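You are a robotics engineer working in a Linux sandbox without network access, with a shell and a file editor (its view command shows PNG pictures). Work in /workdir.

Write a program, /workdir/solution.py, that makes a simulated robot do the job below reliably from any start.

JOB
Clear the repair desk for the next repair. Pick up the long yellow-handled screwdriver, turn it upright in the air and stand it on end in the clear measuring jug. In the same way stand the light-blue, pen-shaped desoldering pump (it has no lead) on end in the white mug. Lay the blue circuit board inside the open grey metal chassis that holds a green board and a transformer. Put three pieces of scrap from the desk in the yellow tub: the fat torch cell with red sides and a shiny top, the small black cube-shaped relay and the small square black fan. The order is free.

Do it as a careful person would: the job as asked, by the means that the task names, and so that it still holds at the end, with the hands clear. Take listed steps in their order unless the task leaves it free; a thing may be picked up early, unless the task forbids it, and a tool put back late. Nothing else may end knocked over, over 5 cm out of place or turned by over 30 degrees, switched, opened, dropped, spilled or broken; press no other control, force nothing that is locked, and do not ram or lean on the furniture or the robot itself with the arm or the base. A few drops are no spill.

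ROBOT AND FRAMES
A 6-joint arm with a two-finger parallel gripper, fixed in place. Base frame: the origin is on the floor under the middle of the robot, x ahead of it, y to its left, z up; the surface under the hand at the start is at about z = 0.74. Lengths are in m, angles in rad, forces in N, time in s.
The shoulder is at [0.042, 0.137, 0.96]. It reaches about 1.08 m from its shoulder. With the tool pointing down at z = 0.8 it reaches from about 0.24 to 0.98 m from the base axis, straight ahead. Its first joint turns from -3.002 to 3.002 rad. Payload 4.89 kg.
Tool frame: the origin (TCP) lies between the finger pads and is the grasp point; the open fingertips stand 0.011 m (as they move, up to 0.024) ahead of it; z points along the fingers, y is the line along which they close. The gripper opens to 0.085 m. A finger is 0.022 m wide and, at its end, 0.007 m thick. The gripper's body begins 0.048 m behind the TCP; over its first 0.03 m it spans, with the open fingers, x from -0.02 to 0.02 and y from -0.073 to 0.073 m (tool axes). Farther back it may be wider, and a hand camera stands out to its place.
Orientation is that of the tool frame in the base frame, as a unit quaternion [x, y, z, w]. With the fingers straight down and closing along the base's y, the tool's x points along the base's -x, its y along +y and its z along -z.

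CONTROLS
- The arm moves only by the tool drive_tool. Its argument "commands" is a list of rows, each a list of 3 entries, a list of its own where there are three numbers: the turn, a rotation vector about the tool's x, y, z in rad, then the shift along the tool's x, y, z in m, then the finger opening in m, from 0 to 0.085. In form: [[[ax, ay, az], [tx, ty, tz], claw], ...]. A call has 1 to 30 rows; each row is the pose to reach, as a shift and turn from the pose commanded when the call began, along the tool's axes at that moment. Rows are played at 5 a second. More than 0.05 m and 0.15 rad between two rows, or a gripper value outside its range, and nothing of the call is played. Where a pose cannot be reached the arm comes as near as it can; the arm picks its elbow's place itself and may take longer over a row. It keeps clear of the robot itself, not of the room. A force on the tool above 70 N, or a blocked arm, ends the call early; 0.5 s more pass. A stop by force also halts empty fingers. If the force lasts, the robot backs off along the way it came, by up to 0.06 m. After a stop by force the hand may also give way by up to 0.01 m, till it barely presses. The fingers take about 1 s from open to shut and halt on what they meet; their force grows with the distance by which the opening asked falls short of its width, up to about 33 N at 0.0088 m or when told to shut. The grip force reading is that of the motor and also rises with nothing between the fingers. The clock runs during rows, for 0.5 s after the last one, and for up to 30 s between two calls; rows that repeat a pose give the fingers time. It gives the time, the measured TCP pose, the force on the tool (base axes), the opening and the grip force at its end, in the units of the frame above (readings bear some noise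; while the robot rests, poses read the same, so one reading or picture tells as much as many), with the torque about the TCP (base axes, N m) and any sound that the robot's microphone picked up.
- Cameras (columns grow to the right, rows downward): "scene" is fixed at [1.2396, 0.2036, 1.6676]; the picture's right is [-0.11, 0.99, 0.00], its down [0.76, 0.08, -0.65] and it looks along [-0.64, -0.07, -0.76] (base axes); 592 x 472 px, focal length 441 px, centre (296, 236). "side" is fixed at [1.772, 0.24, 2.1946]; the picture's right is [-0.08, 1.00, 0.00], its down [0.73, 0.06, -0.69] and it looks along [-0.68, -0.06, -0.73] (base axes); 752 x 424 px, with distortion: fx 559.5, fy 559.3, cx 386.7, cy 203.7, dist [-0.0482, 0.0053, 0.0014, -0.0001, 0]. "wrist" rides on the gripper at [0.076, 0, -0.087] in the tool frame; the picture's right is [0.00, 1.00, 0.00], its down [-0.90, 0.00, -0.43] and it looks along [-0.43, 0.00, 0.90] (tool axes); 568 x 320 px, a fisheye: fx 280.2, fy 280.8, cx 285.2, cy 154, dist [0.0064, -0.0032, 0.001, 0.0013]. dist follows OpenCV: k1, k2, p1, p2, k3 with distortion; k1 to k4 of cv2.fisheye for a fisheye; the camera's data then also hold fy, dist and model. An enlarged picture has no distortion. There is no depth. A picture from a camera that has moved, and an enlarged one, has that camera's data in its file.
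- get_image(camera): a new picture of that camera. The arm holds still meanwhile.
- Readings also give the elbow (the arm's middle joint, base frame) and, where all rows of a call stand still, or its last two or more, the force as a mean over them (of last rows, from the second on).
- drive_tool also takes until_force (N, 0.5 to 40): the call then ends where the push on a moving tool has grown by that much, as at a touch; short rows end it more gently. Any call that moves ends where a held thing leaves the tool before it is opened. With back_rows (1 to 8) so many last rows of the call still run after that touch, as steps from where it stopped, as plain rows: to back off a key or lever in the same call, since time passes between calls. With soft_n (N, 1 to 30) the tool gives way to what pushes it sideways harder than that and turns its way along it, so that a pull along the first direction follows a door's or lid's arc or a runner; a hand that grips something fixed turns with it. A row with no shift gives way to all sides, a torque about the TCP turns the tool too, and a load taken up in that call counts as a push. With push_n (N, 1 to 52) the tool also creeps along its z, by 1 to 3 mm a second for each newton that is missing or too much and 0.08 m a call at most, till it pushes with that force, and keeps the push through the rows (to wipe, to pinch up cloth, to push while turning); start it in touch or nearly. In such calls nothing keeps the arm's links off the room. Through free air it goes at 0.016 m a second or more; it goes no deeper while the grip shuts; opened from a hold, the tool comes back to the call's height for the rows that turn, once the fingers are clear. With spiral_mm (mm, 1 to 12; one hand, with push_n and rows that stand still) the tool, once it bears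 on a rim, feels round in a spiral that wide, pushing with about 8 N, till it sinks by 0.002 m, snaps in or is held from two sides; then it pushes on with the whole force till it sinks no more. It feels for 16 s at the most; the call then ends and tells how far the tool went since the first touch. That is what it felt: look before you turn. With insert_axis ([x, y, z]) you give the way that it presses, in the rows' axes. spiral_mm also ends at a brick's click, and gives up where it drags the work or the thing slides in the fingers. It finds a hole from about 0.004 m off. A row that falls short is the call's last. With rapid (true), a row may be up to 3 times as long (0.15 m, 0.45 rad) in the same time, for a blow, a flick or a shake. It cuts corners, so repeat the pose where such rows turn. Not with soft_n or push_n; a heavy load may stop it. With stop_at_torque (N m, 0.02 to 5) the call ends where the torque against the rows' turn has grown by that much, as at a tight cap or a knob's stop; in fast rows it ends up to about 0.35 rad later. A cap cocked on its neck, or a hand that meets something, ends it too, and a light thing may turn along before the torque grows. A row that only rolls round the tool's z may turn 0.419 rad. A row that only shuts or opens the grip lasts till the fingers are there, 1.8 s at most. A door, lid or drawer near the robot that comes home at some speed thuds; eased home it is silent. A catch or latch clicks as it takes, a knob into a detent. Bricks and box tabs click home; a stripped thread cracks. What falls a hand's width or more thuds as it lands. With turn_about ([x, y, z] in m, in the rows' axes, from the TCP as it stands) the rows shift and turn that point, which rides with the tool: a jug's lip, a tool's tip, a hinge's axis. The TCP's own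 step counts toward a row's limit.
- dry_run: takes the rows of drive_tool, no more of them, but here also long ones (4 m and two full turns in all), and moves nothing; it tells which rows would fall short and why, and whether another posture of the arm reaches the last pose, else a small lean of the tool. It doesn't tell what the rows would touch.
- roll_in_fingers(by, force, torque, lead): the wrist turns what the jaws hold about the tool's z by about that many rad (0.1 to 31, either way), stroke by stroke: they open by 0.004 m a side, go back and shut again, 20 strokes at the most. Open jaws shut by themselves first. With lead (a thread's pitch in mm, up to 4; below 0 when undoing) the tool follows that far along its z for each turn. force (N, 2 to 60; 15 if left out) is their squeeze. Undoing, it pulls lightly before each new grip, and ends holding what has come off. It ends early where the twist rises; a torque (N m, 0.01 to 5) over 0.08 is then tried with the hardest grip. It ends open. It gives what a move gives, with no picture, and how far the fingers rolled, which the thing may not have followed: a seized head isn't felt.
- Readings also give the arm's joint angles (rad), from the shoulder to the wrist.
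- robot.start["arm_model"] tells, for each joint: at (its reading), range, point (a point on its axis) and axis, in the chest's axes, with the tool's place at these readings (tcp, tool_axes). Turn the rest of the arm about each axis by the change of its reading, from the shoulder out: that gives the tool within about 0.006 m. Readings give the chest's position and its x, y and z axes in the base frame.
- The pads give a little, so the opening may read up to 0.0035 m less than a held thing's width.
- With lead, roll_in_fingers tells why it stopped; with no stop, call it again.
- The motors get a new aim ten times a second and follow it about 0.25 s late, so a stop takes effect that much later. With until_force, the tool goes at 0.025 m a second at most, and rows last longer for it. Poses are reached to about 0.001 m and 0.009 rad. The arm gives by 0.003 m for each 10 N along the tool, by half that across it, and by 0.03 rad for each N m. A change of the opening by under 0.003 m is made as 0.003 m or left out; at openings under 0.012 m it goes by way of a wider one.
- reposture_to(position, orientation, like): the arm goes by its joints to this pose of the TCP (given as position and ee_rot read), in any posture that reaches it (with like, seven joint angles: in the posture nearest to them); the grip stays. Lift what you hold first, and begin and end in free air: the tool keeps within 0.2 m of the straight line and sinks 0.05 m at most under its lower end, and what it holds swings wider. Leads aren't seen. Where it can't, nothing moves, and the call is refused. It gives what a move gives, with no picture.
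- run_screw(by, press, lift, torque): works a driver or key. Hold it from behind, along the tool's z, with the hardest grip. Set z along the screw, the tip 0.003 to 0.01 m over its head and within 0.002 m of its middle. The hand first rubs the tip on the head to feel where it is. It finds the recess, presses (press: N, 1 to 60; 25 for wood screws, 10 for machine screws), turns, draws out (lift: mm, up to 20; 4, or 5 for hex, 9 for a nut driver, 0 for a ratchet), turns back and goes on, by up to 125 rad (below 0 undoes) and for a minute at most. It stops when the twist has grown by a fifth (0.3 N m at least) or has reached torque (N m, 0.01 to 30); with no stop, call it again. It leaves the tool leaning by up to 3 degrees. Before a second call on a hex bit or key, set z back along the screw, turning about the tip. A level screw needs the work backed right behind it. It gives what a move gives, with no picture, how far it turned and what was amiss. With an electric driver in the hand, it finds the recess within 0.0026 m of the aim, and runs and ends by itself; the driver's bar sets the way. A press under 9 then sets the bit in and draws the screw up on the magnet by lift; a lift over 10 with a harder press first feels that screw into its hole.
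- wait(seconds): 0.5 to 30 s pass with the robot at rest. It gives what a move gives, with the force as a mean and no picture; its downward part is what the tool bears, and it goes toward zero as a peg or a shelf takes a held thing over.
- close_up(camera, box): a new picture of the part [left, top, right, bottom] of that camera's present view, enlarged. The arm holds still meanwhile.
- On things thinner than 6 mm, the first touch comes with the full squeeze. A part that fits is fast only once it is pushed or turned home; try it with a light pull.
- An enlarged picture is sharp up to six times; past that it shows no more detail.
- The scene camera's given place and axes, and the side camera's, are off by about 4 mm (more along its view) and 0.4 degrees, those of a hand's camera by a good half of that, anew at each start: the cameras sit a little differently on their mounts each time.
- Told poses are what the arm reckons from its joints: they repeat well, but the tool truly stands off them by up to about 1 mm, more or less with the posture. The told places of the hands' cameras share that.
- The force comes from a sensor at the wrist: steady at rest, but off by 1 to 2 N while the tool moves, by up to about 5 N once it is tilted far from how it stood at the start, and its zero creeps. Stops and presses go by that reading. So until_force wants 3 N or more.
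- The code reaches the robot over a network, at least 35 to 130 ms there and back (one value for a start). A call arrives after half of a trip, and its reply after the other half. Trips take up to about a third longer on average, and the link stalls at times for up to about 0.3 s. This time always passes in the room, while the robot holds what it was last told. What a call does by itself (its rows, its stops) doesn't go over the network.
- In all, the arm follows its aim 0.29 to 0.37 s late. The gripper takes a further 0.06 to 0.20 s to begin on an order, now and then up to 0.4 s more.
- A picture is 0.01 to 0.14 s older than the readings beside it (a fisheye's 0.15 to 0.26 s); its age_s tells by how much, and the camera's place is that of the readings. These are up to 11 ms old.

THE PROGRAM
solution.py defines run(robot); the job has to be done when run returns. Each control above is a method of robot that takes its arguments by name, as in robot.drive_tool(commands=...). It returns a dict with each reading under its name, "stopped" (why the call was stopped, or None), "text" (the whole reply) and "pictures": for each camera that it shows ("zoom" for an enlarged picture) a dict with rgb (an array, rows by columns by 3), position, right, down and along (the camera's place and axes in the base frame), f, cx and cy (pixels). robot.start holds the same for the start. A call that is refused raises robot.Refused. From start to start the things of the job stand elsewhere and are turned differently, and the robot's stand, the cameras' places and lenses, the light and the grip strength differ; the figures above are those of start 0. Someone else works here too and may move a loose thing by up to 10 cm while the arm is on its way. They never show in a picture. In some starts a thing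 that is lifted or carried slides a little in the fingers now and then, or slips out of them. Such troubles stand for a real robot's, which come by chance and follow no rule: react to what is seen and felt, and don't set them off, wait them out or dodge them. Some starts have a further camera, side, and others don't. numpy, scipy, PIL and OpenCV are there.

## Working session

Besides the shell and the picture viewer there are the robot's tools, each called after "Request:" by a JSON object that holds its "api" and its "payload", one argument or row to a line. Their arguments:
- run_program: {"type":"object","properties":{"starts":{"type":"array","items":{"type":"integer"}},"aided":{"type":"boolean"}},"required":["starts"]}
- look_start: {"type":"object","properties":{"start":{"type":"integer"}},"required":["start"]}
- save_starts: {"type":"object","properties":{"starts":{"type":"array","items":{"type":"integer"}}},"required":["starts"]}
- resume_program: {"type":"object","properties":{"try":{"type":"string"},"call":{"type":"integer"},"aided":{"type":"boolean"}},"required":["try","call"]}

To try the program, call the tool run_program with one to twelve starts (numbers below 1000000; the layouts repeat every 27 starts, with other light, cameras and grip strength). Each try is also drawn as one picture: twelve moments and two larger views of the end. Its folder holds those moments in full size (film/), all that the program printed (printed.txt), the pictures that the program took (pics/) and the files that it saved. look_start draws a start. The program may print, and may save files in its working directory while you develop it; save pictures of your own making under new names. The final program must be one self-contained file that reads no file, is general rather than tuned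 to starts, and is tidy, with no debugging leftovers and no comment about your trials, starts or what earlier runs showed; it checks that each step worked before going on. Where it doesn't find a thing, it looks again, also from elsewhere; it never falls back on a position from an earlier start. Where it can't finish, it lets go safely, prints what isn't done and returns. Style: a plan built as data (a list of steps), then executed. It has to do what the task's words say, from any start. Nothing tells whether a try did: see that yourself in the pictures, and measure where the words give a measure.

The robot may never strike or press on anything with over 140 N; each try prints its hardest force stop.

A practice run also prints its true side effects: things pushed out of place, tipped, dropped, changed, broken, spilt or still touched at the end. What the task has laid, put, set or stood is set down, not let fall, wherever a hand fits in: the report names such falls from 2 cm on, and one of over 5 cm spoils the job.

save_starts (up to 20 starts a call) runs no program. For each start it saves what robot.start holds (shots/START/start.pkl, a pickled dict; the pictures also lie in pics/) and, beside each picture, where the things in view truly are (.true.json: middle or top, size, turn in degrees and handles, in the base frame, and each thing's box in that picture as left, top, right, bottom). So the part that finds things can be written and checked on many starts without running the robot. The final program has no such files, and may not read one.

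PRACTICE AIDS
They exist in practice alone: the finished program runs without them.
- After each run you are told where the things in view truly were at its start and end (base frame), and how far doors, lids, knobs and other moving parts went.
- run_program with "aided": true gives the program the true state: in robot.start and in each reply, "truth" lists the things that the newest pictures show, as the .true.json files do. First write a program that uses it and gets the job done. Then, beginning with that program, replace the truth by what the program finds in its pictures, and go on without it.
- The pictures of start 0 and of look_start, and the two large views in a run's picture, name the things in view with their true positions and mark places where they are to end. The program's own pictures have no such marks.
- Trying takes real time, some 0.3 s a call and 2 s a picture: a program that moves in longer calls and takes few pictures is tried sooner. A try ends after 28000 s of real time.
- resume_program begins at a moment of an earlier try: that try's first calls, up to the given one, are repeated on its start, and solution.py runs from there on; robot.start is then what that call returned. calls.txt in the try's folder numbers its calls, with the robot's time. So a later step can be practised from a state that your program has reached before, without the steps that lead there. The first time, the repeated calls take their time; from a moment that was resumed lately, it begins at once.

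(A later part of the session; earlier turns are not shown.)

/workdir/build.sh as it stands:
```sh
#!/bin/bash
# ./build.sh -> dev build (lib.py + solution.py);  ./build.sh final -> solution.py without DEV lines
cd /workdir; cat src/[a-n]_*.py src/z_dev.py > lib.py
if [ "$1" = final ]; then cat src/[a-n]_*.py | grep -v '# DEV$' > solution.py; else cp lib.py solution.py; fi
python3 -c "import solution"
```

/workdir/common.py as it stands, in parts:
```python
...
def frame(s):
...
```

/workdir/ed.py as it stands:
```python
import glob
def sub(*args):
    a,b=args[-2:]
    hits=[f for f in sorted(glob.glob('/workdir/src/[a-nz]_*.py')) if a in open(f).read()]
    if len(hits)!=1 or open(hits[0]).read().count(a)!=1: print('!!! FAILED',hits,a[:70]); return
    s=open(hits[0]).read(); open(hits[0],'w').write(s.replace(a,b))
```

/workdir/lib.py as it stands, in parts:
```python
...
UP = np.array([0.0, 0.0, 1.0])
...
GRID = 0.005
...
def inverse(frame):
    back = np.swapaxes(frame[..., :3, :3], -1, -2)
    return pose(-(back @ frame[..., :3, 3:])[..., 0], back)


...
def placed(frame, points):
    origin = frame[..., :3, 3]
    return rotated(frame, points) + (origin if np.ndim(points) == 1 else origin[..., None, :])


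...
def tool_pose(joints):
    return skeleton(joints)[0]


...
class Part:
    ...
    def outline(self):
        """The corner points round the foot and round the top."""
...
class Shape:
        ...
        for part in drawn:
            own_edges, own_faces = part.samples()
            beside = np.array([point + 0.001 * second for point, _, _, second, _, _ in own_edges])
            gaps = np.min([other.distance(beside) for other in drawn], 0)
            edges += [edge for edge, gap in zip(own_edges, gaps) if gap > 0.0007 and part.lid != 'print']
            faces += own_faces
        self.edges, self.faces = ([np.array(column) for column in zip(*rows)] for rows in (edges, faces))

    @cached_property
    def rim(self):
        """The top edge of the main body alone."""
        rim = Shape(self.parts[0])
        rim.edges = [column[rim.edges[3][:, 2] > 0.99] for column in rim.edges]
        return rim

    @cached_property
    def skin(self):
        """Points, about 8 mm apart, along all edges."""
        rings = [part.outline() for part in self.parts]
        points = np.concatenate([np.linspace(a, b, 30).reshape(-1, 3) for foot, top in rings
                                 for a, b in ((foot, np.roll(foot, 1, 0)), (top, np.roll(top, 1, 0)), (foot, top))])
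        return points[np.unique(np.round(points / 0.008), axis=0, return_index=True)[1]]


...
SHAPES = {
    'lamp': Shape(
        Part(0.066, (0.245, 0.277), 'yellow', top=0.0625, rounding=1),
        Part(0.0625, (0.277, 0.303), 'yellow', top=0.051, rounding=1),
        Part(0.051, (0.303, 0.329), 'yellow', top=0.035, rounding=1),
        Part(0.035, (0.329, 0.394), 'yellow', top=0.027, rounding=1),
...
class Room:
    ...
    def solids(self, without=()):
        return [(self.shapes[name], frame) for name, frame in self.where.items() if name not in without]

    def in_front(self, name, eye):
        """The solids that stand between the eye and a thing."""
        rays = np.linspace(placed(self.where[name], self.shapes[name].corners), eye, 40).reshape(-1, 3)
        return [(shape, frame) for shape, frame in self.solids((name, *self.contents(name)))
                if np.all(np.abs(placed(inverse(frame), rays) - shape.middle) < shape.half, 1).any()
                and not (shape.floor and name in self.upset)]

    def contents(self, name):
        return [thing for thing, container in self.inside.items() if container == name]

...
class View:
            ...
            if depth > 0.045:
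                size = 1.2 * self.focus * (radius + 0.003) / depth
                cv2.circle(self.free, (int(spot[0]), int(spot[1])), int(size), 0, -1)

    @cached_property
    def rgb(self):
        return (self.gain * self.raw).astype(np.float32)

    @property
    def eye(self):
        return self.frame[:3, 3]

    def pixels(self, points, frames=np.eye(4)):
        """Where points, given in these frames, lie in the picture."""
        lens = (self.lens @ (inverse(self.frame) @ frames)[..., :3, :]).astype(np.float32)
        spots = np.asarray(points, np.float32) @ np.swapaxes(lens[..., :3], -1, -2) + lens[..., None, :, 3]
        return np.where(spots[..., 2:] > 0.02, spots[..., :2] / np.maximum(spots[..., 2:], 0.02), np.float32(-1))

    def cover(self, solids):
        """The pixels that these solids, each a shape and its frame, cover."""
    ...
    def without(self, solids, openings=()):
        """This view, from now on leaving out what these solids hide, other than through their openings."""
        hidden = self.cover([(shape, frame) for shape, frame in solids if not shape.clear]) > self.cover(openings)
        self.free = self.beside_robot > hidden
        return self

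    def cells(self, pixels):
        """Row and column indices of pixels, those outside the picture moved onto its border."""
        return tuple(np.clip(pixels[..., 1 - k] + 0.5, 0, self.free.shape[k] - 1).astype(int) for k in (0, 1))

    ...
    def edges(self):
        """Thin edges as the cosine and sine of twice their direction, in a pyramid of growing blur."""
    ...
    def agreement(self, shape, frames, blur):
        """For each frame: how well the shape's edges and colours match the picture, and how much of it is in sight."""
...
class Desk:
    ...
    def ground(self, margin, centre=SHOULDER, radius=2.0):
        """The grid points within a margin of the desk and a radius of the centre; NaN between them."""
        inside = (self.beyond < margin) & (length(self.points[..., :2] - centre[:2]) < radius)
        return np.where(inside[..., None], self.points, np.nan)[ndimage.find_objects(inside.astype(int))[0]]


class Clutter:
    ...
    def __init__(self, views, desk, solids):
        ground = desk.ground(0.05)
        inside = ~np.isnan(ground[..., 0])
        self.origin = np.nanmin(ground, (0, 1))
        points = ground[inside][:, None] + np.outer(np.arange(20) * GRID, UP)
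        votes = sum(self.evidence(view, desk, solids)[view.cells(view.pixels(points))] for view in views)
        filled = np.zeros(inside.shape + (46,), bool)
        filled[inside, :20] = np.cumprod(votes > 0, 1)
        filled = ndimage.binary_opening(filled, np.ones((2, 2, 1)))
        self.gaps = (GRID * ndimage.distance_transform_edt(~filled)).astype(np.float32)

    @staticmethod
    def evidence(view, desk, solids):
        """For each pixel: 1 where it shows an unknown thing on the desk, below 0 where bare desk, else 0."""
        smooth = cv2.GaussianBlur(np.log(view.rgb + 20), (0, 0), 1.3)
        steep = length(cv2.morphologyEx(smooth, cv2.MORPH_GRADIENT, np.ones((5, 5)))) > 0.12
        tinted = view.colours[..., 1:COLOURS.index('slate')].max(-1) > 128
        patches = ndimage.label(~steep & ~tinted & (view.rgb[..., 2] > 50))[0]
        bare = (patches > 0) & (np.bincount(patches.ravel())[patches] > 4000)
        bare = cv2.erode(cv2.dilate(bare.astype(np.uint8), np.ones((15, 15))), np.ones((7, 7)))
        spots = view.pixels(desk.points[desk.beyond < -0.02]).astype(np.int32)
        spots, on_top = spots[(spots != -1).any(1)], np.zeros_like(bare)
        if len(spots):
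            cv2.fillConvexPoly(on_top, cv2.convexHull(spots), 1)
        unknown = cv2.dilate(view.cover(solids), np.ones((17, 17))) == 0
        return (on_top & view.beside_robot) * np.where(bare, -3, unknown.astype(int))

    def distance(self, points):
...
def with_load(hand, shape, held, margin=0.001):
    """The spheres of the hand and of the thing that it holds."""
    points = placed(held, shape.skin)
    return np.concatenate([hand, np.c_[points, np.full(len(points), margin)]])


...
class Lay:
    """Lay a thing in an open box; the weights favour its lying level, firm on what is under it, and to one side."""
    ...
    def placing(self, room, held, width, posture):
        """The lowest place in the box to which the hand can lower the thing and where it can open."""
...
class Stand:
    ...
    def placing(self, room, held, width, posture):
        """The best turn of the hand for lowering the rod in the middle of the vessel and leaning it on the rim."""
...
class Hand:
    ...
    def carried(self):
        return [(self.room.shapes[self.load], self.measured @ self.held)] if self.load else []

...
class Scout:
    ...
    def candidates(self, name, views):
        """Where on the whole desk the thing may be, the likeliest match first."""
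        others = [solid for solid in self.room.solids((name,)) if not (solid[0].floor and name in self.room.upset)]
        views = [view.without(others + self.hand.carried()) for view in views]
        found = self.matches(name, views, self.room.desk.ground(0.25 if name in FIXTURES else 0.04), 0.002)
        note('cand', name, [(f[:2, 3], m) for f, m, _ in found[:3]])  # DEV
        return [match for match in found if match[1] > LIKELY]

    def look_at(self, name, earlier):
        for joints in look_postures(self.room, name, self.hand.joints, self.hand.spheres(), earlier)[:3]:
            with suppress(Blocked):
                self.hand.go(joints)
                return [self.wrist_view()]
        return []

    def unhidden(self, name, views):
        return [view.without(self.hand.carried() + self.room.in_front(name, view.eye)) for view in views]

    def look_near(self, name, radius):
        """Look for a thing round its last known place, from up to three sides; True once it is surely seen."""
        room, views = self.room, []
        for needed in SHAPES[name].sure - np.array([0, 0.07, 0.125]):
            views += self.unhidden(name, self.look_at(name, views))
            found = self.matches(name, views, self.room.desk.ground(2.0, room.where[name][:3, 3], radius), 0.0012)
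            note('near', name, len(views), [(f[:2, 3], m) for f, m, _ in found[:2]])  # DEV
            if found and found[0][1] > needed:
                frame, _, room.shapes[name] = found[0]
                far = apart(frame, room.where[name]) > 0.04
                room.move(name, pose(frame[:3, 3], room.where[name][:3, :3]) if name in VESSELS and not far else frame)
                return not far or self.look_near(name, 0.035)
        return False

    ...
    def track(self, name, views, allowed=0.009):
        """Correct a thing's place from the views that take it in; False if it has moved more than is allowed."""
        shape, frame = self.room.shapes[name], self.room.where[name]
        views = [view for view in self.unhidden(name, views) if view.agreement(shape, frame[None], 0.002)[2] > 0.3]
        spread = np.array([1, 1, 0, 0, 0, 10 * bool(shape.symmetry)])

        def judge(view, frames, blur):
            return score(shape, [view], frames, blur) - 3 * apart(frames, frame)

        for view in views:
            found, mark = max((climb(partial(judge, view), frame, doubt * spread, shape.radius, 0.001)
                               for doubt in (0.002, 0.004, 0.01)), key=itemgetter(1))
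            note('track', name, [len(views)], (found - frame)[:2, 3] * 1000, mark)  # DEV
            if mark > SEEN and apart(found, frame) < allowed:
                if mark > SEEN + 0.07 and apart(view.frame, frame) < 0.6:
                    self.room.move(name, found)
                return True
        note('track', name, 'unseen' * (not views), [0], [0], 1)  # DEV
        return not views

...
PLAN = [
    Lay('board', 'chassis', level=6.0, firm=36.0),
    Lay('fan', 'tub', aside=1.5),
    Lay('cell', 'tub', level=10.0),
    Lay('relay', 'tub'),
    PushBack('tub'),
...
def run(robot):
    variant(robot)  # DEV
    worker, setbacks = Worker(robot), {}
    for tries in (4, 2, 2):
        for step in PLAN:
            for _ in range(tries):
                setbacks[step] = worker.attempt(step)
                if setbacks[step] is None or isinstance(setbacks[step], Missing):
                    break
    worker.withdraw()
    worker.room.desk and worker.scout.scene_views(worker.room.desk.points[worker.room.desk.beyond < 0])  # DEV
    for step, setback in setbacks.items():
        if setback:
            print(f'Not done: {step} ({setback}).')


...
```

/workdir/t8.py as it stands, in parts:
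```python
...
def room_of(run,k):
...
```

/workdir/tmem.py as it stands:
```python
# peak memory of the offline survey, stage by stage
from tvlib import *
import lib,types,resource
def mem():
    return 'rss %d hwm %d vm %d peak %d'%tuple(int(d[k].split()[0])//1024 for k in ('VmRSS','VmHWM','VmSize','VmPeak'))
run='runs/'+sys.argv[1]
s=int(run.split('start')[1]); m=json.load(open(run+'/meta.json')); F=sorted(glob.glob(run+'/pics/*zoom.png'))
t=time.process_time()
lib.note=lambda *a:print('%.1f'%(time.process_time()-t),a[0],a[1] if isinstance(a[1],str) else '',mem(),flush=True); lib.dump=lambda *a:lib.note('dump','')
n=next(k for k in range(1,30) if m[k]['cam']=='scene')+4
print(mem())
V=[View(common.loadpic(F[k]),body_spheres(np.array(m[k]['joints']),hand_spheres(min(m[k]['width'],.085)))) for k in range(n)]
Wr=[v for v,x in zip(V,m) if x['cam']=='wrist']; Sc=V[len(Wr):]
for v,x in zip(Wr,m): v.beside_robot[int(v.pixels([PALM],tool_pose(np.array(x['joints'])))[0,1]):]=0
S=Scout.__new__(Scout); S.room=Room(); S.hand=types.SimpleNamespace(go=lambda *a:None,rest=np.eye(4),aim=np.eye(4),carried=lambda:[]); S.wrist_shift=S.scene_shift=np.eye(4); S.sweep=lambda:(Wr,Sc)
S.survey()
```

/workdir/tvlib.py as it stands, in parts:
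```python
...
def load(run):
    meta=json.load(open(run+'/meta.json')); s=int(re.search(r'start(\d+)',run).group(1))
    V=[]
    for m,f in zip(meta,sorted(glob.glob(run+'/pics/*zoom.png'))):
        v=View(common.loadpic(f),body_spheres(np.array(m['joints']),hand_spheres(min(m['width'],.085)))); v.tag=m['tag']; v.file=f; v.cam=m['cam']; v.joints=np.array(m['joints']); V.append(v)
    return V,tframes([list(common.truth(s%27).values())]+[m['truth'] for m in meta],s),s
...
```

View /workdir/v/a.png

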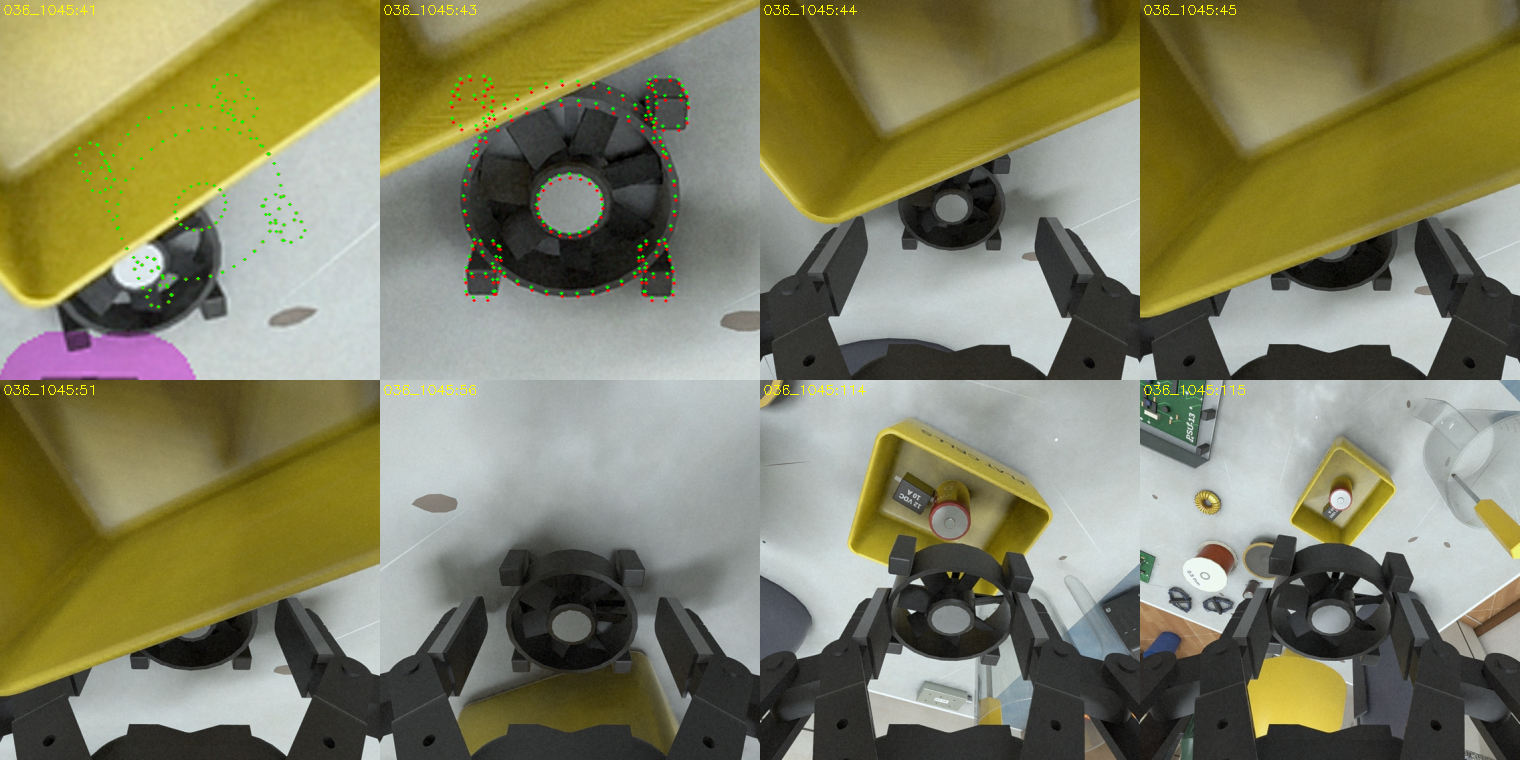

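```bash
cd /workdir && cat t8.py | head -30; sed -n 1,110p src/e_plan.py; cat tvlib.py
```

```text
from tvlib import *
import lib,types
lib.note=lambda *a:None
def room_of(run,k):
    m=json.load(open('runs/'+run+'/meta.json')); s=int(run.split('start')[1])
    room=Room(); room.where={n:np.array(f) for n,f in m[k]['where'].items()}
    def oh(p):
        P=placed(inverse(deskpose(s%27)),p); return -np.minimum(np.minimum(P[:,0]-.18,1-P[:,0]),P[:,1]+.6)
    room.desk=types.SimpleNamespace(overhang=oh)
    Z=np.load('runs/'+run+'/clutter.npz'); C=Clutter.__new__(Clutter); C.origin=Z['origin']
    C.gaps=(GRID*ndimage.distance_transform_edt(~(np.arange(46)<Z['h'][...,None]))).astype(np.float32); room.clutter=C
    return room,m
if __name__=='__main__':
    room,m=room_of('019_start75',34)
    F=room.where['fan']; sh=SHAPES['fan']
    print({n:f[:2,3].round(3) for n,f in room.where.items()})
    for wo in ((),('clutter',),('clutter','jug'),('clutter','steam cleaner')):
        print(wo,room.distance(placed(F,sh.skin),without=('fan',*wo)).min())
    print(len(grasps(room,'fan',sh.grips,F)),[ (round(g.cost,1),g.tool[:3,2].round(2)) for g in grasps(room,'fan',sh.slides,F)[:5]])
    for n in ('jug','steam cleaner','lamp','tub'):
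        j=room.where.pop(n)
        print(n,[round(g.cost,1) for g in grasps(room,'fan',sh.grips,F)[:3]],[ (round(g.cost,1),g.tool[:3,2].round(2)) for g in grasps(room,'fan',sh.slides,F)[:3]])
        room.where[n]=j
# ---------------------------------------------------------------- keeping clear

FAR = 0.06
CRUISE = DESK + 0.18
STAND = [Part((0.145, 0.175), (0.7, 0.8), frame=pose((0.015, -0.045, 0))),
         Part(0.07, (0.8, 1.03), rounding=1, frame=pose((0.06, 0, 0)))]
MAST = Part(0.035, (0.8, 2.5), rounding=1, frame=pose((-0.09, -0.17, 0)))


class Room:
    """What is known of the desk: where each thing stands, and the low clutter between them."""

    def __init__(self):
        self.shapes, self.where, self.at_first, self.inside, self.upset = dict(SHAPES), {}, {}, {}, set()
        self.desk = self.clutter = None

    def solids(self, without=()):
        return [(self.shapes[name], frame) for name, frame in self.where.items() if name not in without]

    def in_front(self, name, eye):
        """The solids that stand between the eye and a thing."""
        rays = np.linspace(placed(self.where[name], self.shapes[name].corners), eye, 40).reshape(-1, 3)
        return [(shape, frame) for shape, frame in self.solids((name, *self.contents(name)))
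                if np.all(np.abs(placed(inverse(frame), rays) - shape.middle) < shape.half, 1).any()
                and not (shape.floor and name in self.upset)]

    def contents(self, name):
        return [thing for thing, container in self.inside.items() if container == name]

    def move(self, name, frame):
        """Note a thing's new place, turned as little as its symmetry allows; what is in it goes along."""
        old = self.where.get(name, frame)
        turned = frame @ turn('z', round_angles(max(1, self.shapes[name].symmetry)))
        self.where[name] = turned[np.argmax(turned[:, :3, 0] @ old[:3, 0])]
        for thing in self.contents(name):
            self.where[thing] = self.where[name] @ inverse(old) @ self.where[thing]

    def supposing(self, name, frame):
        """The room as it would be with a thing at another place."""
        room = copy(self)
        room.where = dict(self.where)
        room.move(name, frame)
        return room

    def distance(self, points, radii=0.0, without=()):
        """Distance from spheres to the nearest thing or clutter, up to FAR."""
        radii = np.broadcast_to(radii, points.shape[:-1]).ravel()
        flat = points.reshape(-1, 3)
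        gaps = np.full(len(flat), FAR)
        for shape, frame in self.solids(without):
            local = placed(inverse(frame), flat)
            near = np.flatnonzero(np.all(np.abs(local - shape.middle) < shape.half + (radii + gaps)[:, None], 1))
            for part in shape.parts if len(near) else ():
                gaps[near] = np.minimum(gaps[near], part.distance(local[near]) - radii[near])
        if self.clutter is not None and 'clutter' not in without:
            gaps = np.minimum(gaps, self.clutter.distance(flat) - radii)
        return gaps.reshape(points.shape[:-1])

    def arm_gap(self, joints):
        """The least gap from the arm's links to the things on the desk, for each posture."""
        links = link_spheres(joints)
        return self.distance(links[..., :3], links[..., 3], ('clutter',)).min(-1)

    def peril(self, points):
        """How bad a fall from each point would be: from high up, near the desk's edge or into a vessel."""
        harm = 3 * ramp(points[:, 2], CRUISE, CRUISE + 0.4) + 6 * ramp(self.desk.overhang(points), -0.12, 0.02)
        for name in set(VESSELS) & set(self.where):
            harm += 5 * ramp(length((points - self.where[name][:3, 3])[:, :2]) - SHAPES[name].half[1], 0.04, 0)
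        return harm

    def clearance(self, joints, hand, without=(), on_purpose=False):
        """The least gap for each posture; on_purpose lets the fingers and their load come down to the desk."""
        joints = np.atleast_2d(joints)
        least = np.full(len(joints), -1.0)
        valid = ~np.isnan(joints[:, 0])
        if valid.any():
            body = body_spheres(joints[valid], hand)
            centres, radii = body[..., :3], body[..., 3]
            gaps = np.minimum(self.distance(centres, radii, without), MAST.distance(centres) - radii)
            over_desk = np.where(on_purpose & (radii < 0.015), FAR, centres[..., 2] - radii - DESK)
            least[valid] = np.minimum(np.minimum(gaps, over_desk).min(1), own_clearance(body, len(hand)))
        return least


def body_spheres(joints, hand):
    """The arm's spheres followed by those of the hand, in the base frame."""
    centres = placed(tool_pose(joints), hand[:, :3])
    radii = np.broadcast_to(hand[:, 3:], centres.shape[:-1] + (1,))
    return np.concatenate([link_spheres(joints), np.concatenate([centres, radii], -1)], -2)


def own_clearance(body, hand_count):
    """The least gap from the hand and wrist to the robot's stand, upper arm and forearm."""
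    def gap(a, b):
        squares = (a[..., :3] ** 2).sum(-1)[:, :, None] + (b[..., :3] ** 2).sum(-1)[:, None]
        spans = np.sqrt(np.maximum(squares - 2 * a[..., :3] @ np.swapaxes(b[..., :3], 1, 2), 0))
        return (spans - a[:, :, None, 3] - b[:, None, :, 3]).min((1, 2))

    outer, hand = body[:, 24::2], body[:, -hand_count::2]
    gaps = [(part.distance(outer[..., :3]) - outer[..., 3]).min(1) - 0.015 for part in STAND]
    return np.min(gaps + [gap(outer, body[:, :10]) - 0.01, gap(hand, body[:, 12:24]) + 0.02], 0)


def joint_line(start, end, step=0.012):
    """Postures from start (left out) to end, about step apart at the hand."""
    return np.linspace(start, end, int(np.ceil(joint_span(start, end) / step)) + 2)[1:]


def joint_span(start, end):
    return length((end - start) * (0.8, 0.8, 0.55, 0.3, 0.3, 0.15))
import json,glob,time,sys,re
import numpy as np,cv2
from lib import *
import common
from mont import mont
TN={'cell':'red torch cell','tub':'flat cell tub','screwdriver':'blunt flat screwdriver','jug':'jug','pump':'desoldering pump','mug':'test mug','board':'circuit board','chassis':'open receiver chassis','relay':'relay','fan':'salvaged fan'}
def deskpose(s):
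    f=common.frame(s)
    R,t=f if f else (np.eye(3),np.array([0,.1,0]))
    return pose(t,R)
def tframes(lists,s):
    T={};Y={}
    for L in lists:
        for t in L:
            if t['name']=='relay' and t['size'][2]<0.02: continue
            if 'centre' in t: Y.setdefault(t['name'],t.get('yaw',0))
            if t['name'] not in T or ('top' in t and 'top' not in T[t['name']]): T[t['name']]=t
    F={}
    for n,tn in TN.items():
        if tn in T:
            t=T[tn]; c=t.get('top',t.get('centre')); F[n]=on_desk(c[0],c[1],np.radians(Y.get(tn,t['yaw'])))
            if 'top' not in t and n=='mug': F[n]=F[n]@at(-.017,0)
    D=deskpose(s)
    F['lamp']=D@on_desk(.648,-.283,-1.23);F['steam cleaner']=D@on_desk(.859,-.308,-np.pi/2);F['cabinet']=D@on_desk(.929,.383,np.pi/2)
    return F
def load(run):
    meta=json.load(open(run+'/meta.json')); s=int(re.search(r'start(\d+)',run).group(1))
    V=[]
    for m,f in zip(meta,sorted(glob.glob(run+'/pics/*zoom.png'))):
        v=View(common.loadpic(f),body_spheres(np.array(m['joints']),hand_spheres(min(m['width'],.085)))); v.tag=m['tag']; v.file=f; v.cam=m['cam']; v.joints=np.array(m['joints']); V.append(v)
    return V,tframes([list(common.truth(s%27).values())]+[m['truth'] for m in meta],s),s
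def overlay(v,shape,frames,pad=1.5,size=300,cols=[(0,0,255),(0,255,0),(255,0,255)]):
    c=v.pixels(shape.corners,frames[0]); m=(c.min(0)+c.max(0))/2; h=min(400,np.ptp(c,axis=0).max()/2*pad)
    if h==400: m=np.array(v.rgb.shape[1::-1])/2; h=300
    k=size/2/h; M=np.array([[k,0,size/2-k*m[0]],[0,k,size/2-k*m[1]]])
    im=v.rgb[...,::-1].clip(0,255).astype(np.uint8); im[v.free==0,1]//=2
    im=cv2.warpAffine(im,M,(size,size),flags=cv2.INTER_CUBIC)
    p,r,a,b,cr,_=shape.edges
    for F,col in zip(frames,cols):
        e=placed(inverse(F),v.eye); fa,fb=((e-p)*a).sum(1)>0,((e-p)*b).sum(1)>0
        ok=(fa!=fb)|((cr>0)&(fa|shape.clear))
        for q in v.pixels(p[ok],F):
            q=M@np.r_[q,1]
            if np.abs(q).max()<5000: cv2.circle(im,(int(q[0]*8),int(q[1]*8)),8,col,-1,cv2.LINE_AA,3)
    return im
RUNS=sorted(glob.glob('runs/006*'))+['runs/005_start25']
def views_of(shape, views, frame):
    return [view for view in views if view.free[view.cells(view.pixels(shape.edges[0], frame))].mean() > 0.12]


def one(run,k):
    run=run if run.startswith('runs') else 'runs/'+run
    m=json.load(open(run+'/meta.json')); f=sorted(glob.glob(run+'/pics/*zoom.png'))[k]
    v=View(common.loadpic(f),body_spheres(np.array(m[k]['joints']),hand_spheres(min(m[k]['width'],.085))))
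    if m[k]['cam']=='wrist':
        sh=re.search(r'wrist shift \[(.*?)\]',open(run+'/log.txt').read()).group(1)
        v.frame=v.frame@pose(np.array(sh.split(),float)/1000); v.beside_robot[int(v.pixels([PALM],tool_pose(np.array(m[k]['joints'])))[0,1]):]=0
    else: v.frame=np.load(run+'/clutter.npz')['shift']@v.frame
    Z=np.load(run+'/clutter.npz')
    if 'wg' in Z: v.gain=Z['wg' if m[k]['cam']=='wrist' else 'sg']
    return v,m
```

```bash
cd /workdir && grep -h -B2 'has been moved' runs/0[23]*/log.txt | grep ' track ' | grep -v '\[0\] \[0\] 1' | awk '{print $4, $(NF-2), $(NF-1), $NF}' | sort -k4 -n | tr '\n' ';'; echo; python lg.py 036_1045 -v | cut -c1-150 | tail -n +151; awk '{print $1,$2,$3}' runs/036_start1045/log.txt | tail -1
```

```text
pump [1.363 -1.658] 0.006;screwdriver [-4.0 -2.614] 0.006;cell [-9.0 -13.1] 0.010;screwdriver [-0.220 -0.053] 0.016;board [-20.8 10.1] 0.024;cell [1.011 0.004] 0.024;pump [-2.401 -1.380] 0.039;pump [-6.5 -6.3] 0.054;screwdriver [-0.742 0.037] 0.063;fan [-6.7 -5.0] 0.069;fan [3.6 4.1] 0.072;board [-7.3 -2.855] 0.087;board [-15.9 -9.7] 0.094;fan [-3.0 -0.421] 0.112;fan [3.9 -0.553] 0.130;board [7.1 -4.3] 0.139;board [-6.1 25.7] 0.143;fan [-25.8 -4.5] 0.144;relay [-25.1 6.3] 0.151;fan [0.601 0.570] 0.204;fan [0.542 0.306] 0.205;board [27.4 -9.5] 0.207;relay [12.9 -3.4] 0.223;cell [-3.4 -3.5] 0.260;board [0.231 -0.422] 0.310;tub [-1.469 -25.2] 0.442;board [-7.8 6.5] 0.491;
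#157 grasp [.365 -.070 -.928] .071 1.564 3.5
#157 grasp [-.365 .070 -.928] .071 1.566 3.3
#157 grasp [-.125 .000 -.992] .083 2.216 3.1
#160 shut fan .060 [-.700 .800 .100]
#161 load fan [-1.060 1.006 1.519] [.003 .000 -.005] .558 .511 .060
#161 placing 3.5 [-.004 .004 .046] [-.011 .369 .929] .010 [.002 .062 -.998]
#161 stop 1011.4 row 7: the held thing left the tool [-.400 .700 .000] [.857 -.419 .957] .000
#161 SETBACK 1012.9 the fan slipped out of the fingers
215 #161 SETBACK
```

```bash
cd /workdir && cat > /tmp/e1.py <<'EOF'
from ed import sub
sub('''        inside = ~np.isnan(ground[..., 0])
        self.origin = np.nanmin(ground, (0, 1))
        points = ground[inside][:, None] + np.outer(np.arange(20) * GRID, UP)
        votes = sum(self.evidence(view, desk, solids)[view.cells(view.pixels(points))] for view in views)
        filled = np.zeros(inside.shape + (46,), bool)
        filled[inside, :20] = np.cumprod(votes > 0, 1)
        filled = ndimage.binary_opening(filled, np.ones((2, 2, 1)))
        self.gaps = (GRID * ndimage.distance_transform_edt(~filled)).astype(np.float32)
''','''        filled, signs = ~np.isnan(ground[..., 0]), [self.evidence(view, desk, solids) for view in views]
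        squares, heights = np.full(filled.shape + (46,), 0.2 ** 2, np.float32), GRID * np.arange(46, dtype=np.float32)
        for height in heights[:20]:
            points = ground[filled] + height * UP
            filled[filled] = sum(sign[view.cells(view.pixels(points))] for view, sign in zip(views, signs)) > 0
            empty = ~ndimage.binary_opening(filled, np.ones((2, 2)))
            beside = GRID * cv2.distanceTransform(empty.astype(np.uint8), cv2.DIST_L2, cv2.DIST_MASK_PRECISE)
            np.minimum(squares, np.minimum(beside, 1)[..., None] ** 2 + (heights - height) ** 2, out=squares)
        self.origin, self.gaps = np.nanmin(ground, (0, 1)), np.sqrt(squares)
''')
sub('''        return (on_top & view.beside_robot) * np.where(bare, -3, unknown.astype(int))
''','''        return ((on_top & view.beside_robot) * np.where(bare, -3, unknown)).astype(np.int16)
''')
sub('''    @cached_property
    def rgb(self):
        return (self.gain * self.raw).astype(np.float32)
''','''    @property
    def rgb(self):
        return self.raw.astype(np.float32) * np.float32(self.gain)
''')
sub('''        """Points, about 8 mm apart, along all edges."""
        rings = [part.outline() for part in self.parts]
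        points = np.concatenate([np.linspace(a, b, 30).reshape(-1, 3) for foot, top in rings
                                 for a, b in ((foot, np.roll(foot, 1, 0)), (top, np.roll(top, 1, 0)), (foot, top))])
''','''        """Points, about 8 mm apart, along all edges and across the underside of the main body."""
        rings = [part.outline() for part in self.parts]
        lines = [(ring, np.roll(ring, 1, 0)) for pair in rings for ring in pair] + rings
        lines.append((rings[0][0], rings[0][0].mean(0)))
        points = np.concatenate([np.linspace(a, b, 30).reshape(-1, 3) for a, b in lines])
''')
sub('''                if np.all(np.abs(placed(inverse(frame), rays) - shape.middle) < shape.half, 1).any()
                and not (shape.floor and name in self.upset)]
''','''                if np.all(np.abs(placed(inverse(frame), rays) - shape.middle) < shape.half, 1).any()]

    def shut_to(self, name, solids):
        """Those of the solids in which the thing cannot be; one that is upset may lie in any container."""
        return [(shape, frame) for shape, frame in solids if not (shape.floor and name in self.upset)]
''')
sub('''        others = [solid for solid in self.room.solids((name,)) if not (solid[0].floor and name in self.room.upset)]
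''','''        others = self.room.shut_to(name, self.room.solids((name,)))
''')
sub('''    def unhidden(self, name, views):
        return [view.without(self.hand.carried() + self.room.in_front(name, view.eye)) for view in views]

''','')
sub('''            views += self.unhidden(name, self.look_at(name, views))
''','''            views += [view.without(self.hand.carried() + room.shut_to(name, room.in_front(name, view.eye)))
                      for view in self.look_at(name, views)]
''')
sub('''        views = [view for view in self.unhidden(name, views) if view.agreement(shape, frame[None], 0.002)[2] > 0.3]
''','''        views = [view.without(self.hand.carried() + self.room.in_front(name, view.eye)) for view in views]
        views = [view for view in views if view.agreement(shape, frame[None], 0.002)[2] > 0.3]
''')
sub("    Lay('cell', 'tub', level=10.0),","    Lay('cell', 'tub', level=10.0, aside=0.25),")
sub("for tries in (4, 2, 2):","for tries in (6, 3, 2):")
EOF
python - <<'EOF'
import sys; sys.path.insert(0,'/workdir')
import lib
print({n:len(s.skin) for n,s in lib.SHAPES.items()})
EOF
cp lib.py /tmp/lib_old.py
PYTHONPATH=. python /tmp/e1.py && ./build.sh && python - <<'EOF'
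import lib
print({n:len(s.skin) for n,s in lib.SHAPES.items()})
EOF
cat >> tmem.py <<'EOF'
import os
if os.path.exists(run+'/clutter.npz'):
    Z=np.load(run+'/clutter.npz'); h=(S.room.clutter.gaps==0).sum(-1); print(h.shape,Z['h'].shape,h.sum(),Z['h'].sum())
    g=np.minimum(GRID*ndimage.distance_transform_edt(~(np.arange(46)<h[...,None])),.2); print(np.abs(g-S.room.clutter.gaps).max(), S.room.clutter.gaps.dtype)
EOF
python tmem.py 036_start1045
```

```text
{'lamp': 1095, 'steam cleaner': 1304, 'cabinet': 912, 'tub': 208, 'chassis': 622, 'mug': 385, 'jug': 573, 'board': 110, 'fan': 136, 'relay': 39, 'cell': 138, 'screwdriver': 160, 'pump': 158}
{'lamp': 1204, 'steam cleaner': 1479, 'cabinet': 995, 'tub': 267, 'chassis': 661, 'mug': 430, 'jug': 638, 'board': 130, 'fan': 165, 'relay': 39, 'cell': 143, 'screwdriver': 162, 'pump': 158}
rss 83 hwm 83 vm 464 peak 464
1.5 wrist shift  rss 247 hwm 247 vm 693 peak 693
2.9 cand tub rss 251 hwm 251 vm 696 peak 696
8.5 cand chassis rss 242 hwm 274 vm 686 peak 719
9.8 cand mug rss 242 hwm 274 vm 686 peak 719
14.5 cand screwdriver rss 242 hwm 274 vm 686 peak 719
17.1 cand pump rss 248 hwm 274 vm 692 peak 719
18.6 cand lamp rss 273 hwm 274 vm 717 peak 719
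25.6 cand steam cleaner rss 273 hwm 274 vm 717 peak 719
32.3 cabinet  rss 273 hwm 274 vm 717 peak 719
34.6 cand jug rss 273 hwm 274 vm 717 peak 719
35.5 cand board rss 273 hwm 274 vm 717 peak 719
35.7 cand cell rss 273 hwm 274 vm 717 peak 719
38.0 cand fan rss 273 hwm 274 vm 717 peak 719
41.1 cand relay rss 273 hwm 274 vm 717 peak 719
41.7 dump  rss 283 hwm 283 vm 727 peak 727
(189, 358) (188, 358) 92240 91459
3.104474768922394e-08 float32
```

```bash
cd /workdir; cat > tcell.py <<'EOF'
from t8 import *
for run in ['036_start1045','036_start1042','036_start1043','036_start1044','036_start1047','036_start1048']:
    log=open('runs/'+run+'/log.txt').read()
    k=int(re.findall(r'#(\d+) load cell',log)[0]); room,m=room_of(run,k)
    j=np.array(m[k]['joints']); held=inverse(tool_pose(j))@room.where.pop('cell')
    kf=int(re.findall(r'#(\d+) load fan',log)[0]); jf=np.array(m[kf]['joints']); hf=inverse(tool_pose(jf))@np.array(m[kf]['where']['fan'])
    o=[run]
    for a in (0,.25):
        p=Lay('cell','tub',level=10.,aside=a).placing(room,held,.033,j); o+=[a,p.down[:3,3].round(3),round(p.cost,2)]
    room.where.pop('fan')
    p=PLAN[2].placing(room,held,.033,j); o+=['nofan',p.down[:3,3].round(3),round(p.cost,2)]
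    room.where['cell']=room.where['tub']@p.down
    p=PLAN[1].placing(room,hf,.06,jf); o+=['fan',p and (p.down[:3,3].round(3),round(p.cost,2))]
    print(*o,flush=True)
EOF
python tcell.py; python lg.py 036_1047 | cut -c1-140 | head -70
```

```text
036_start1045 0 [-0.001  0.006  0.005] 0.59 0.25 [-0.038 -0.001  0.01 ] 0.22 nofan [-0.037 -0.002  0.01 ] 0.24 fan (array([ 0.03 , -0.01 ,  0.022]), np.float64(2.16))
036_start1042 0 [0.02  0.013 0.027] 1.53 0.25 [-0.036 -0.005  0.026] 0.93 nofan [0.02  0.005 0.006] 0.33 fan None
036_start1043 0 [0.015 0.013 0.025] 1.47 0.25 [0.02  0.016 0.025] 1.14 nofan [0.018 0.005 0.007] 0.56 fan None
036_start1044 0 [-0.013 -0.019  0.023] 1.49 0.25 [-0.029 -0.009  0.025] 1.14 nofan [ 0.035 -0.001  0.01 ] 0.46 fan (array([-0.019,  0.   ,  0.042]), np.float64(3.1))
036_start1047 0 [ 0.027 -0.003  0.027] 1.51 0.25 [ 0.04  -0.003  0.025] 0.88 nofan [0.024 0.004 0.007] 0.32 fan (array([-0.031, -0.016,  0.016]), np.float64(4.34))
036_start1048 0 [ 0.039 -0.     0.016] 1.06 0.25 [0.039 0.002 0.012] 0.33 nofan [-0.034  0.004  0.009] 0.41 fan (array([ 0.021, -0.001,  0.038]), np.float64(4.49))
== 036_start1047 lean 0.050 bo229 fa342 ce419 re468 sc524 pu617
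#15 cand board [[[.862 .226] .357]]
#20 stop 112.5 row 6: the held thing left the tool [1.800 1.200 -1.300] [.825 .253 .804] .017
#20 SETBACK 114.0 the board slipped out of the fingers
#23 track board [1] [-7.8 6.5] .491
#23 SETBACK 149.6 the board has been moved
#35 SLIDE fan inf .799 [-.020 .040]
#38 slid [-.200 .700 -.100]
#40 SLIDE fan inf .678 [-.045 .001]
#43 slid [.100 .600 -.300]
#45 grasp [.125 .000 -.992] .083 2.096 2.036
#56 track cell [1] [1.011 .004] .024
#56 SETBACK 366.9 the cell has been moved
#73 load relay [.053 .035 .018] [-.081 .017 -.002] .623 .477 .022
#84 load screwdriver [-.343 .012 -.142] [-.004 -.098 -.012] .635 .376 .024
#95 stop 556.0 row 6: the held thing left the tool [3.0 1.100 .000] [.205 .387 1.050] .000
#95 SETBACK 557.5 the pump slipped out of the fingers
#105 track mug [2] [.039 -.539] .361
#107 track mug [2] [-.071 -.018] .364
```

```bash
cd /workdir && cat > /tmp/e1.py <<'EOF'
from ed import sub
sub("    Lay('cell', 'tub', level=10.0, aside=0.25),","    Lay('cell', 'tub', level=10.0, aside=0.9),")
sub('''    """Lay a thing in an open box; the weights favour its lying level, firm on what is under it, and to one side."""
''','''    """Lay a thing in an open box.

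    The weights favour its lying level, firm on what is under it and, if it is the first in the box, to one side.
    """
''')
sub('''        hand = with_load(fingers, shape, held, -0.003)
''','''        hand, aside = with_load(fingers, shape, held, -0.003), 0.0 if room.contents(self.into) else self.aside
''')
sub("+ self.aside * (np.minimum","+ aside * (np.minimum")
EOF
PYTHONPATH=. python /tmp/e1.py && ./build.sh && sed -i 's/for a in (0,.25)/for a in (.9,)/' tcell.py && python tcell.py
```

```text
036_start1045 0.9 [-0.04   0.001  0.013] -1.28 nofan [-0.039  0.     0.013] -1.25 fan (array([ 0.03 , -0.013,  0.025]), np.float64(2.34))
036_start1042 0.9 [0.041 0.007 0.019] -0.98 nofan [ 0.039 -0.002  0.012] -1.36 fan (array([-0.017, -0.001,  0.037]), np.float64(2.39))
036_start1043 0.9 [ 0.04  -0.006  0.025] -0.63 nofan [0.039 0.002 0.016] -1.15 fan (array([-0.016, -0.001,  0.04 ]), np.float64(2.61))
036_start1044 0.9 [-0.04  -0.007  0.025] -0.43 nofan [ 0.039 -0.001  0.011] -1.15 fan (array([-0.017, -0.   ,  0.041]), np.float64(2.61))
036_start1047 0.9 [ 0.041 -0.005  0.021] -1.07 nofan [-0.039 -0.001  0.012] -1.35 fan (array([ 0.018, -0.001,  0.042]), np.float64(3.1))
036_start1048 0.9 [ 0.039 -0.     0.013] -1.23 nofan [-0.038  0.     0.011] -1.02 fan (array([0.02 , 0.005, 0.043]), np.float64(3.36))
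```

```bash
cd /workdir && python lg.py 036 | grep -v '^== 036_start1045' | cut -c1-130 | awk '/^== 036_start104[57]/{s=1} /^== 036_start10(4[2-4689]|5)/{s=0} !s' | grep -v ' fan \|placing 3\|placing 2\|down .0[12]' | head -60
```

```text
== 036_start1042 lean 0.050 bo126 fa200 ce255 re325 sc381 pu432
#53 load relay [-.214 -.738 1.336] [.003 -.132 -.019] .663 .402 .022
== 036_start1043 lean 0.050 bo128 fa211 ce266 re316 sc375 pu428
#65 track jug [2] [-1.502 -1.962] .436
== 036_start1044 lean 0.050 bo118 fa163 ce215 re291 sc343 pu396
#47 track relay [1] [12.9 -3.4] .223
#47 SETBACK 234.5 the relay has been moved
#59 grasp [.100 -.070 -.993] .047 1.366 2.711
#59 grasp [-.100 -.000 -.995] .035 1.687 None
#20 stop 95.8 row 4: the held thing left the tool [.000 -.300 -.600] [.865 -.391 .800] .033
#20 SETBACK 97.4 the board slipped out of the fingers
#31 grasp [-.475 .140 -.869] .071 5.1 1.297
#34 slid [.400 .600 -.800]
#40 stop 228.8 row 11: the held thing left the tool [.300 -.100 -.100] [.838 -.367 .951] .002
#56 stop 336.4 row 7: the held thing left the tool [.100 .100 -.700] [.844 -.400 .816] .037
#60 track cell [1] [-9.0 -13.1] .010
#60 SETBACK 366.4 the cell has been moved
#81 grasp [.293 -.140 -.946] .035 4.0 .132
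#81 SLIDE screwdriver 3.3 .001 [-.019 .041]
#84 slid [.100 -.700 -.300]
#93 track jug [1] [1.334 5.9] .406
#108 grasp [-.125 .000 -.992] .083 1.451 3.0
#108 grasp [.365 -.070 -.928] .071 1.742 3.1
#108 grasp [-.365 .070 -.928] .071 1.790 3.6
#127 grasp [-.124 .070 -.990] .071 1.451 3.1
#127 grasp [.124 -.070 -.990] .071 1.495 3.3
#132 track tub [1] [3.4 -5.4] .580
#141 grasp [-.000 .070 -.998] .083 1.929 3.1
#157 grasp [.365 -.070 -.928] .071 1.564 3.5
#157 grasp [-.365 .070 -.928] .071 1.566 3.3
#157 grasp [-.125 .000 -.992] .083 2.216 3.1
#161 stop 1011.4 row 7: the held thing left the tool [-.400 .700 .000] [.857 -.419 .957] .000
== 036_start1046 lean 0.050 

== 036_start1048 lean 0.050 bo124 fa215 ce304 re350 sc401 pu455
#22 track chassis [1] [-.064 1.051] .429
#29 stop 158.8 row 8: the held thing left the tool [-.200 .600 -2.300] [.938 .443 .826] .040
#44 stop 251.3 row 8: the held thing left the tool [-.200 .600 -.900] [.072 .477 .979] .000
#44 SETBACK 252.9 the cell slipped out of the fingers
== 036_start1049 lean 0.050 bo123 fa185 ce234 re287 sc343 pu395
#22 track chassis [1] [-.441 -3.0] .409
#73 track mug [2] [.245 .036] .357
== 036_start1050 lean 0.050 bo121 fa229 ce320 re364 sc415 pu466
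#31 stop 157.4 row 7: the held thing left the tool [1.500 .200 .500] [.928 .437 .949] .014
#48 stop 259.7 row 7: the held thing left the tool [.400 .300 -.700] [.043 .424 .858] .000
#48 SETBACK 261.3 the cell slipped out of the fingers
== 036_start1052 lean 0.050 bo158 fa205 ce260 re309 sc398 pu501
#15 cabinet [.638 .891] .399 2.351
#15 cand board [[[.920 .252] .280] [[.253 .872] .208]]
#20 track board [1] [-.789 -2.171] .395
#23 track chassis [1] [.347 -1.529] .266
#24 near chassis 1 [[[.537 .162] .471]]
#57 near jug 1 [[[.672 .487] .499] [[.748 .349] .195]]
#58 grasp [-.100 -.000 -.995] .047 .808 None
#58 grasp [.100 .000 -.995] .047 .844 None
#58 grasp [.100 .000 -.995] .047 1.145 None
#58 SLIDE screwdriver inf .000 [-.004 .090]
#61 slid [.100 -.600 -.200]
#74 grasp [-.099 -.140 -.985] .031 4.9 2.537
#74 grasp [.099 .140 -.985] .031 4.9 .486
```

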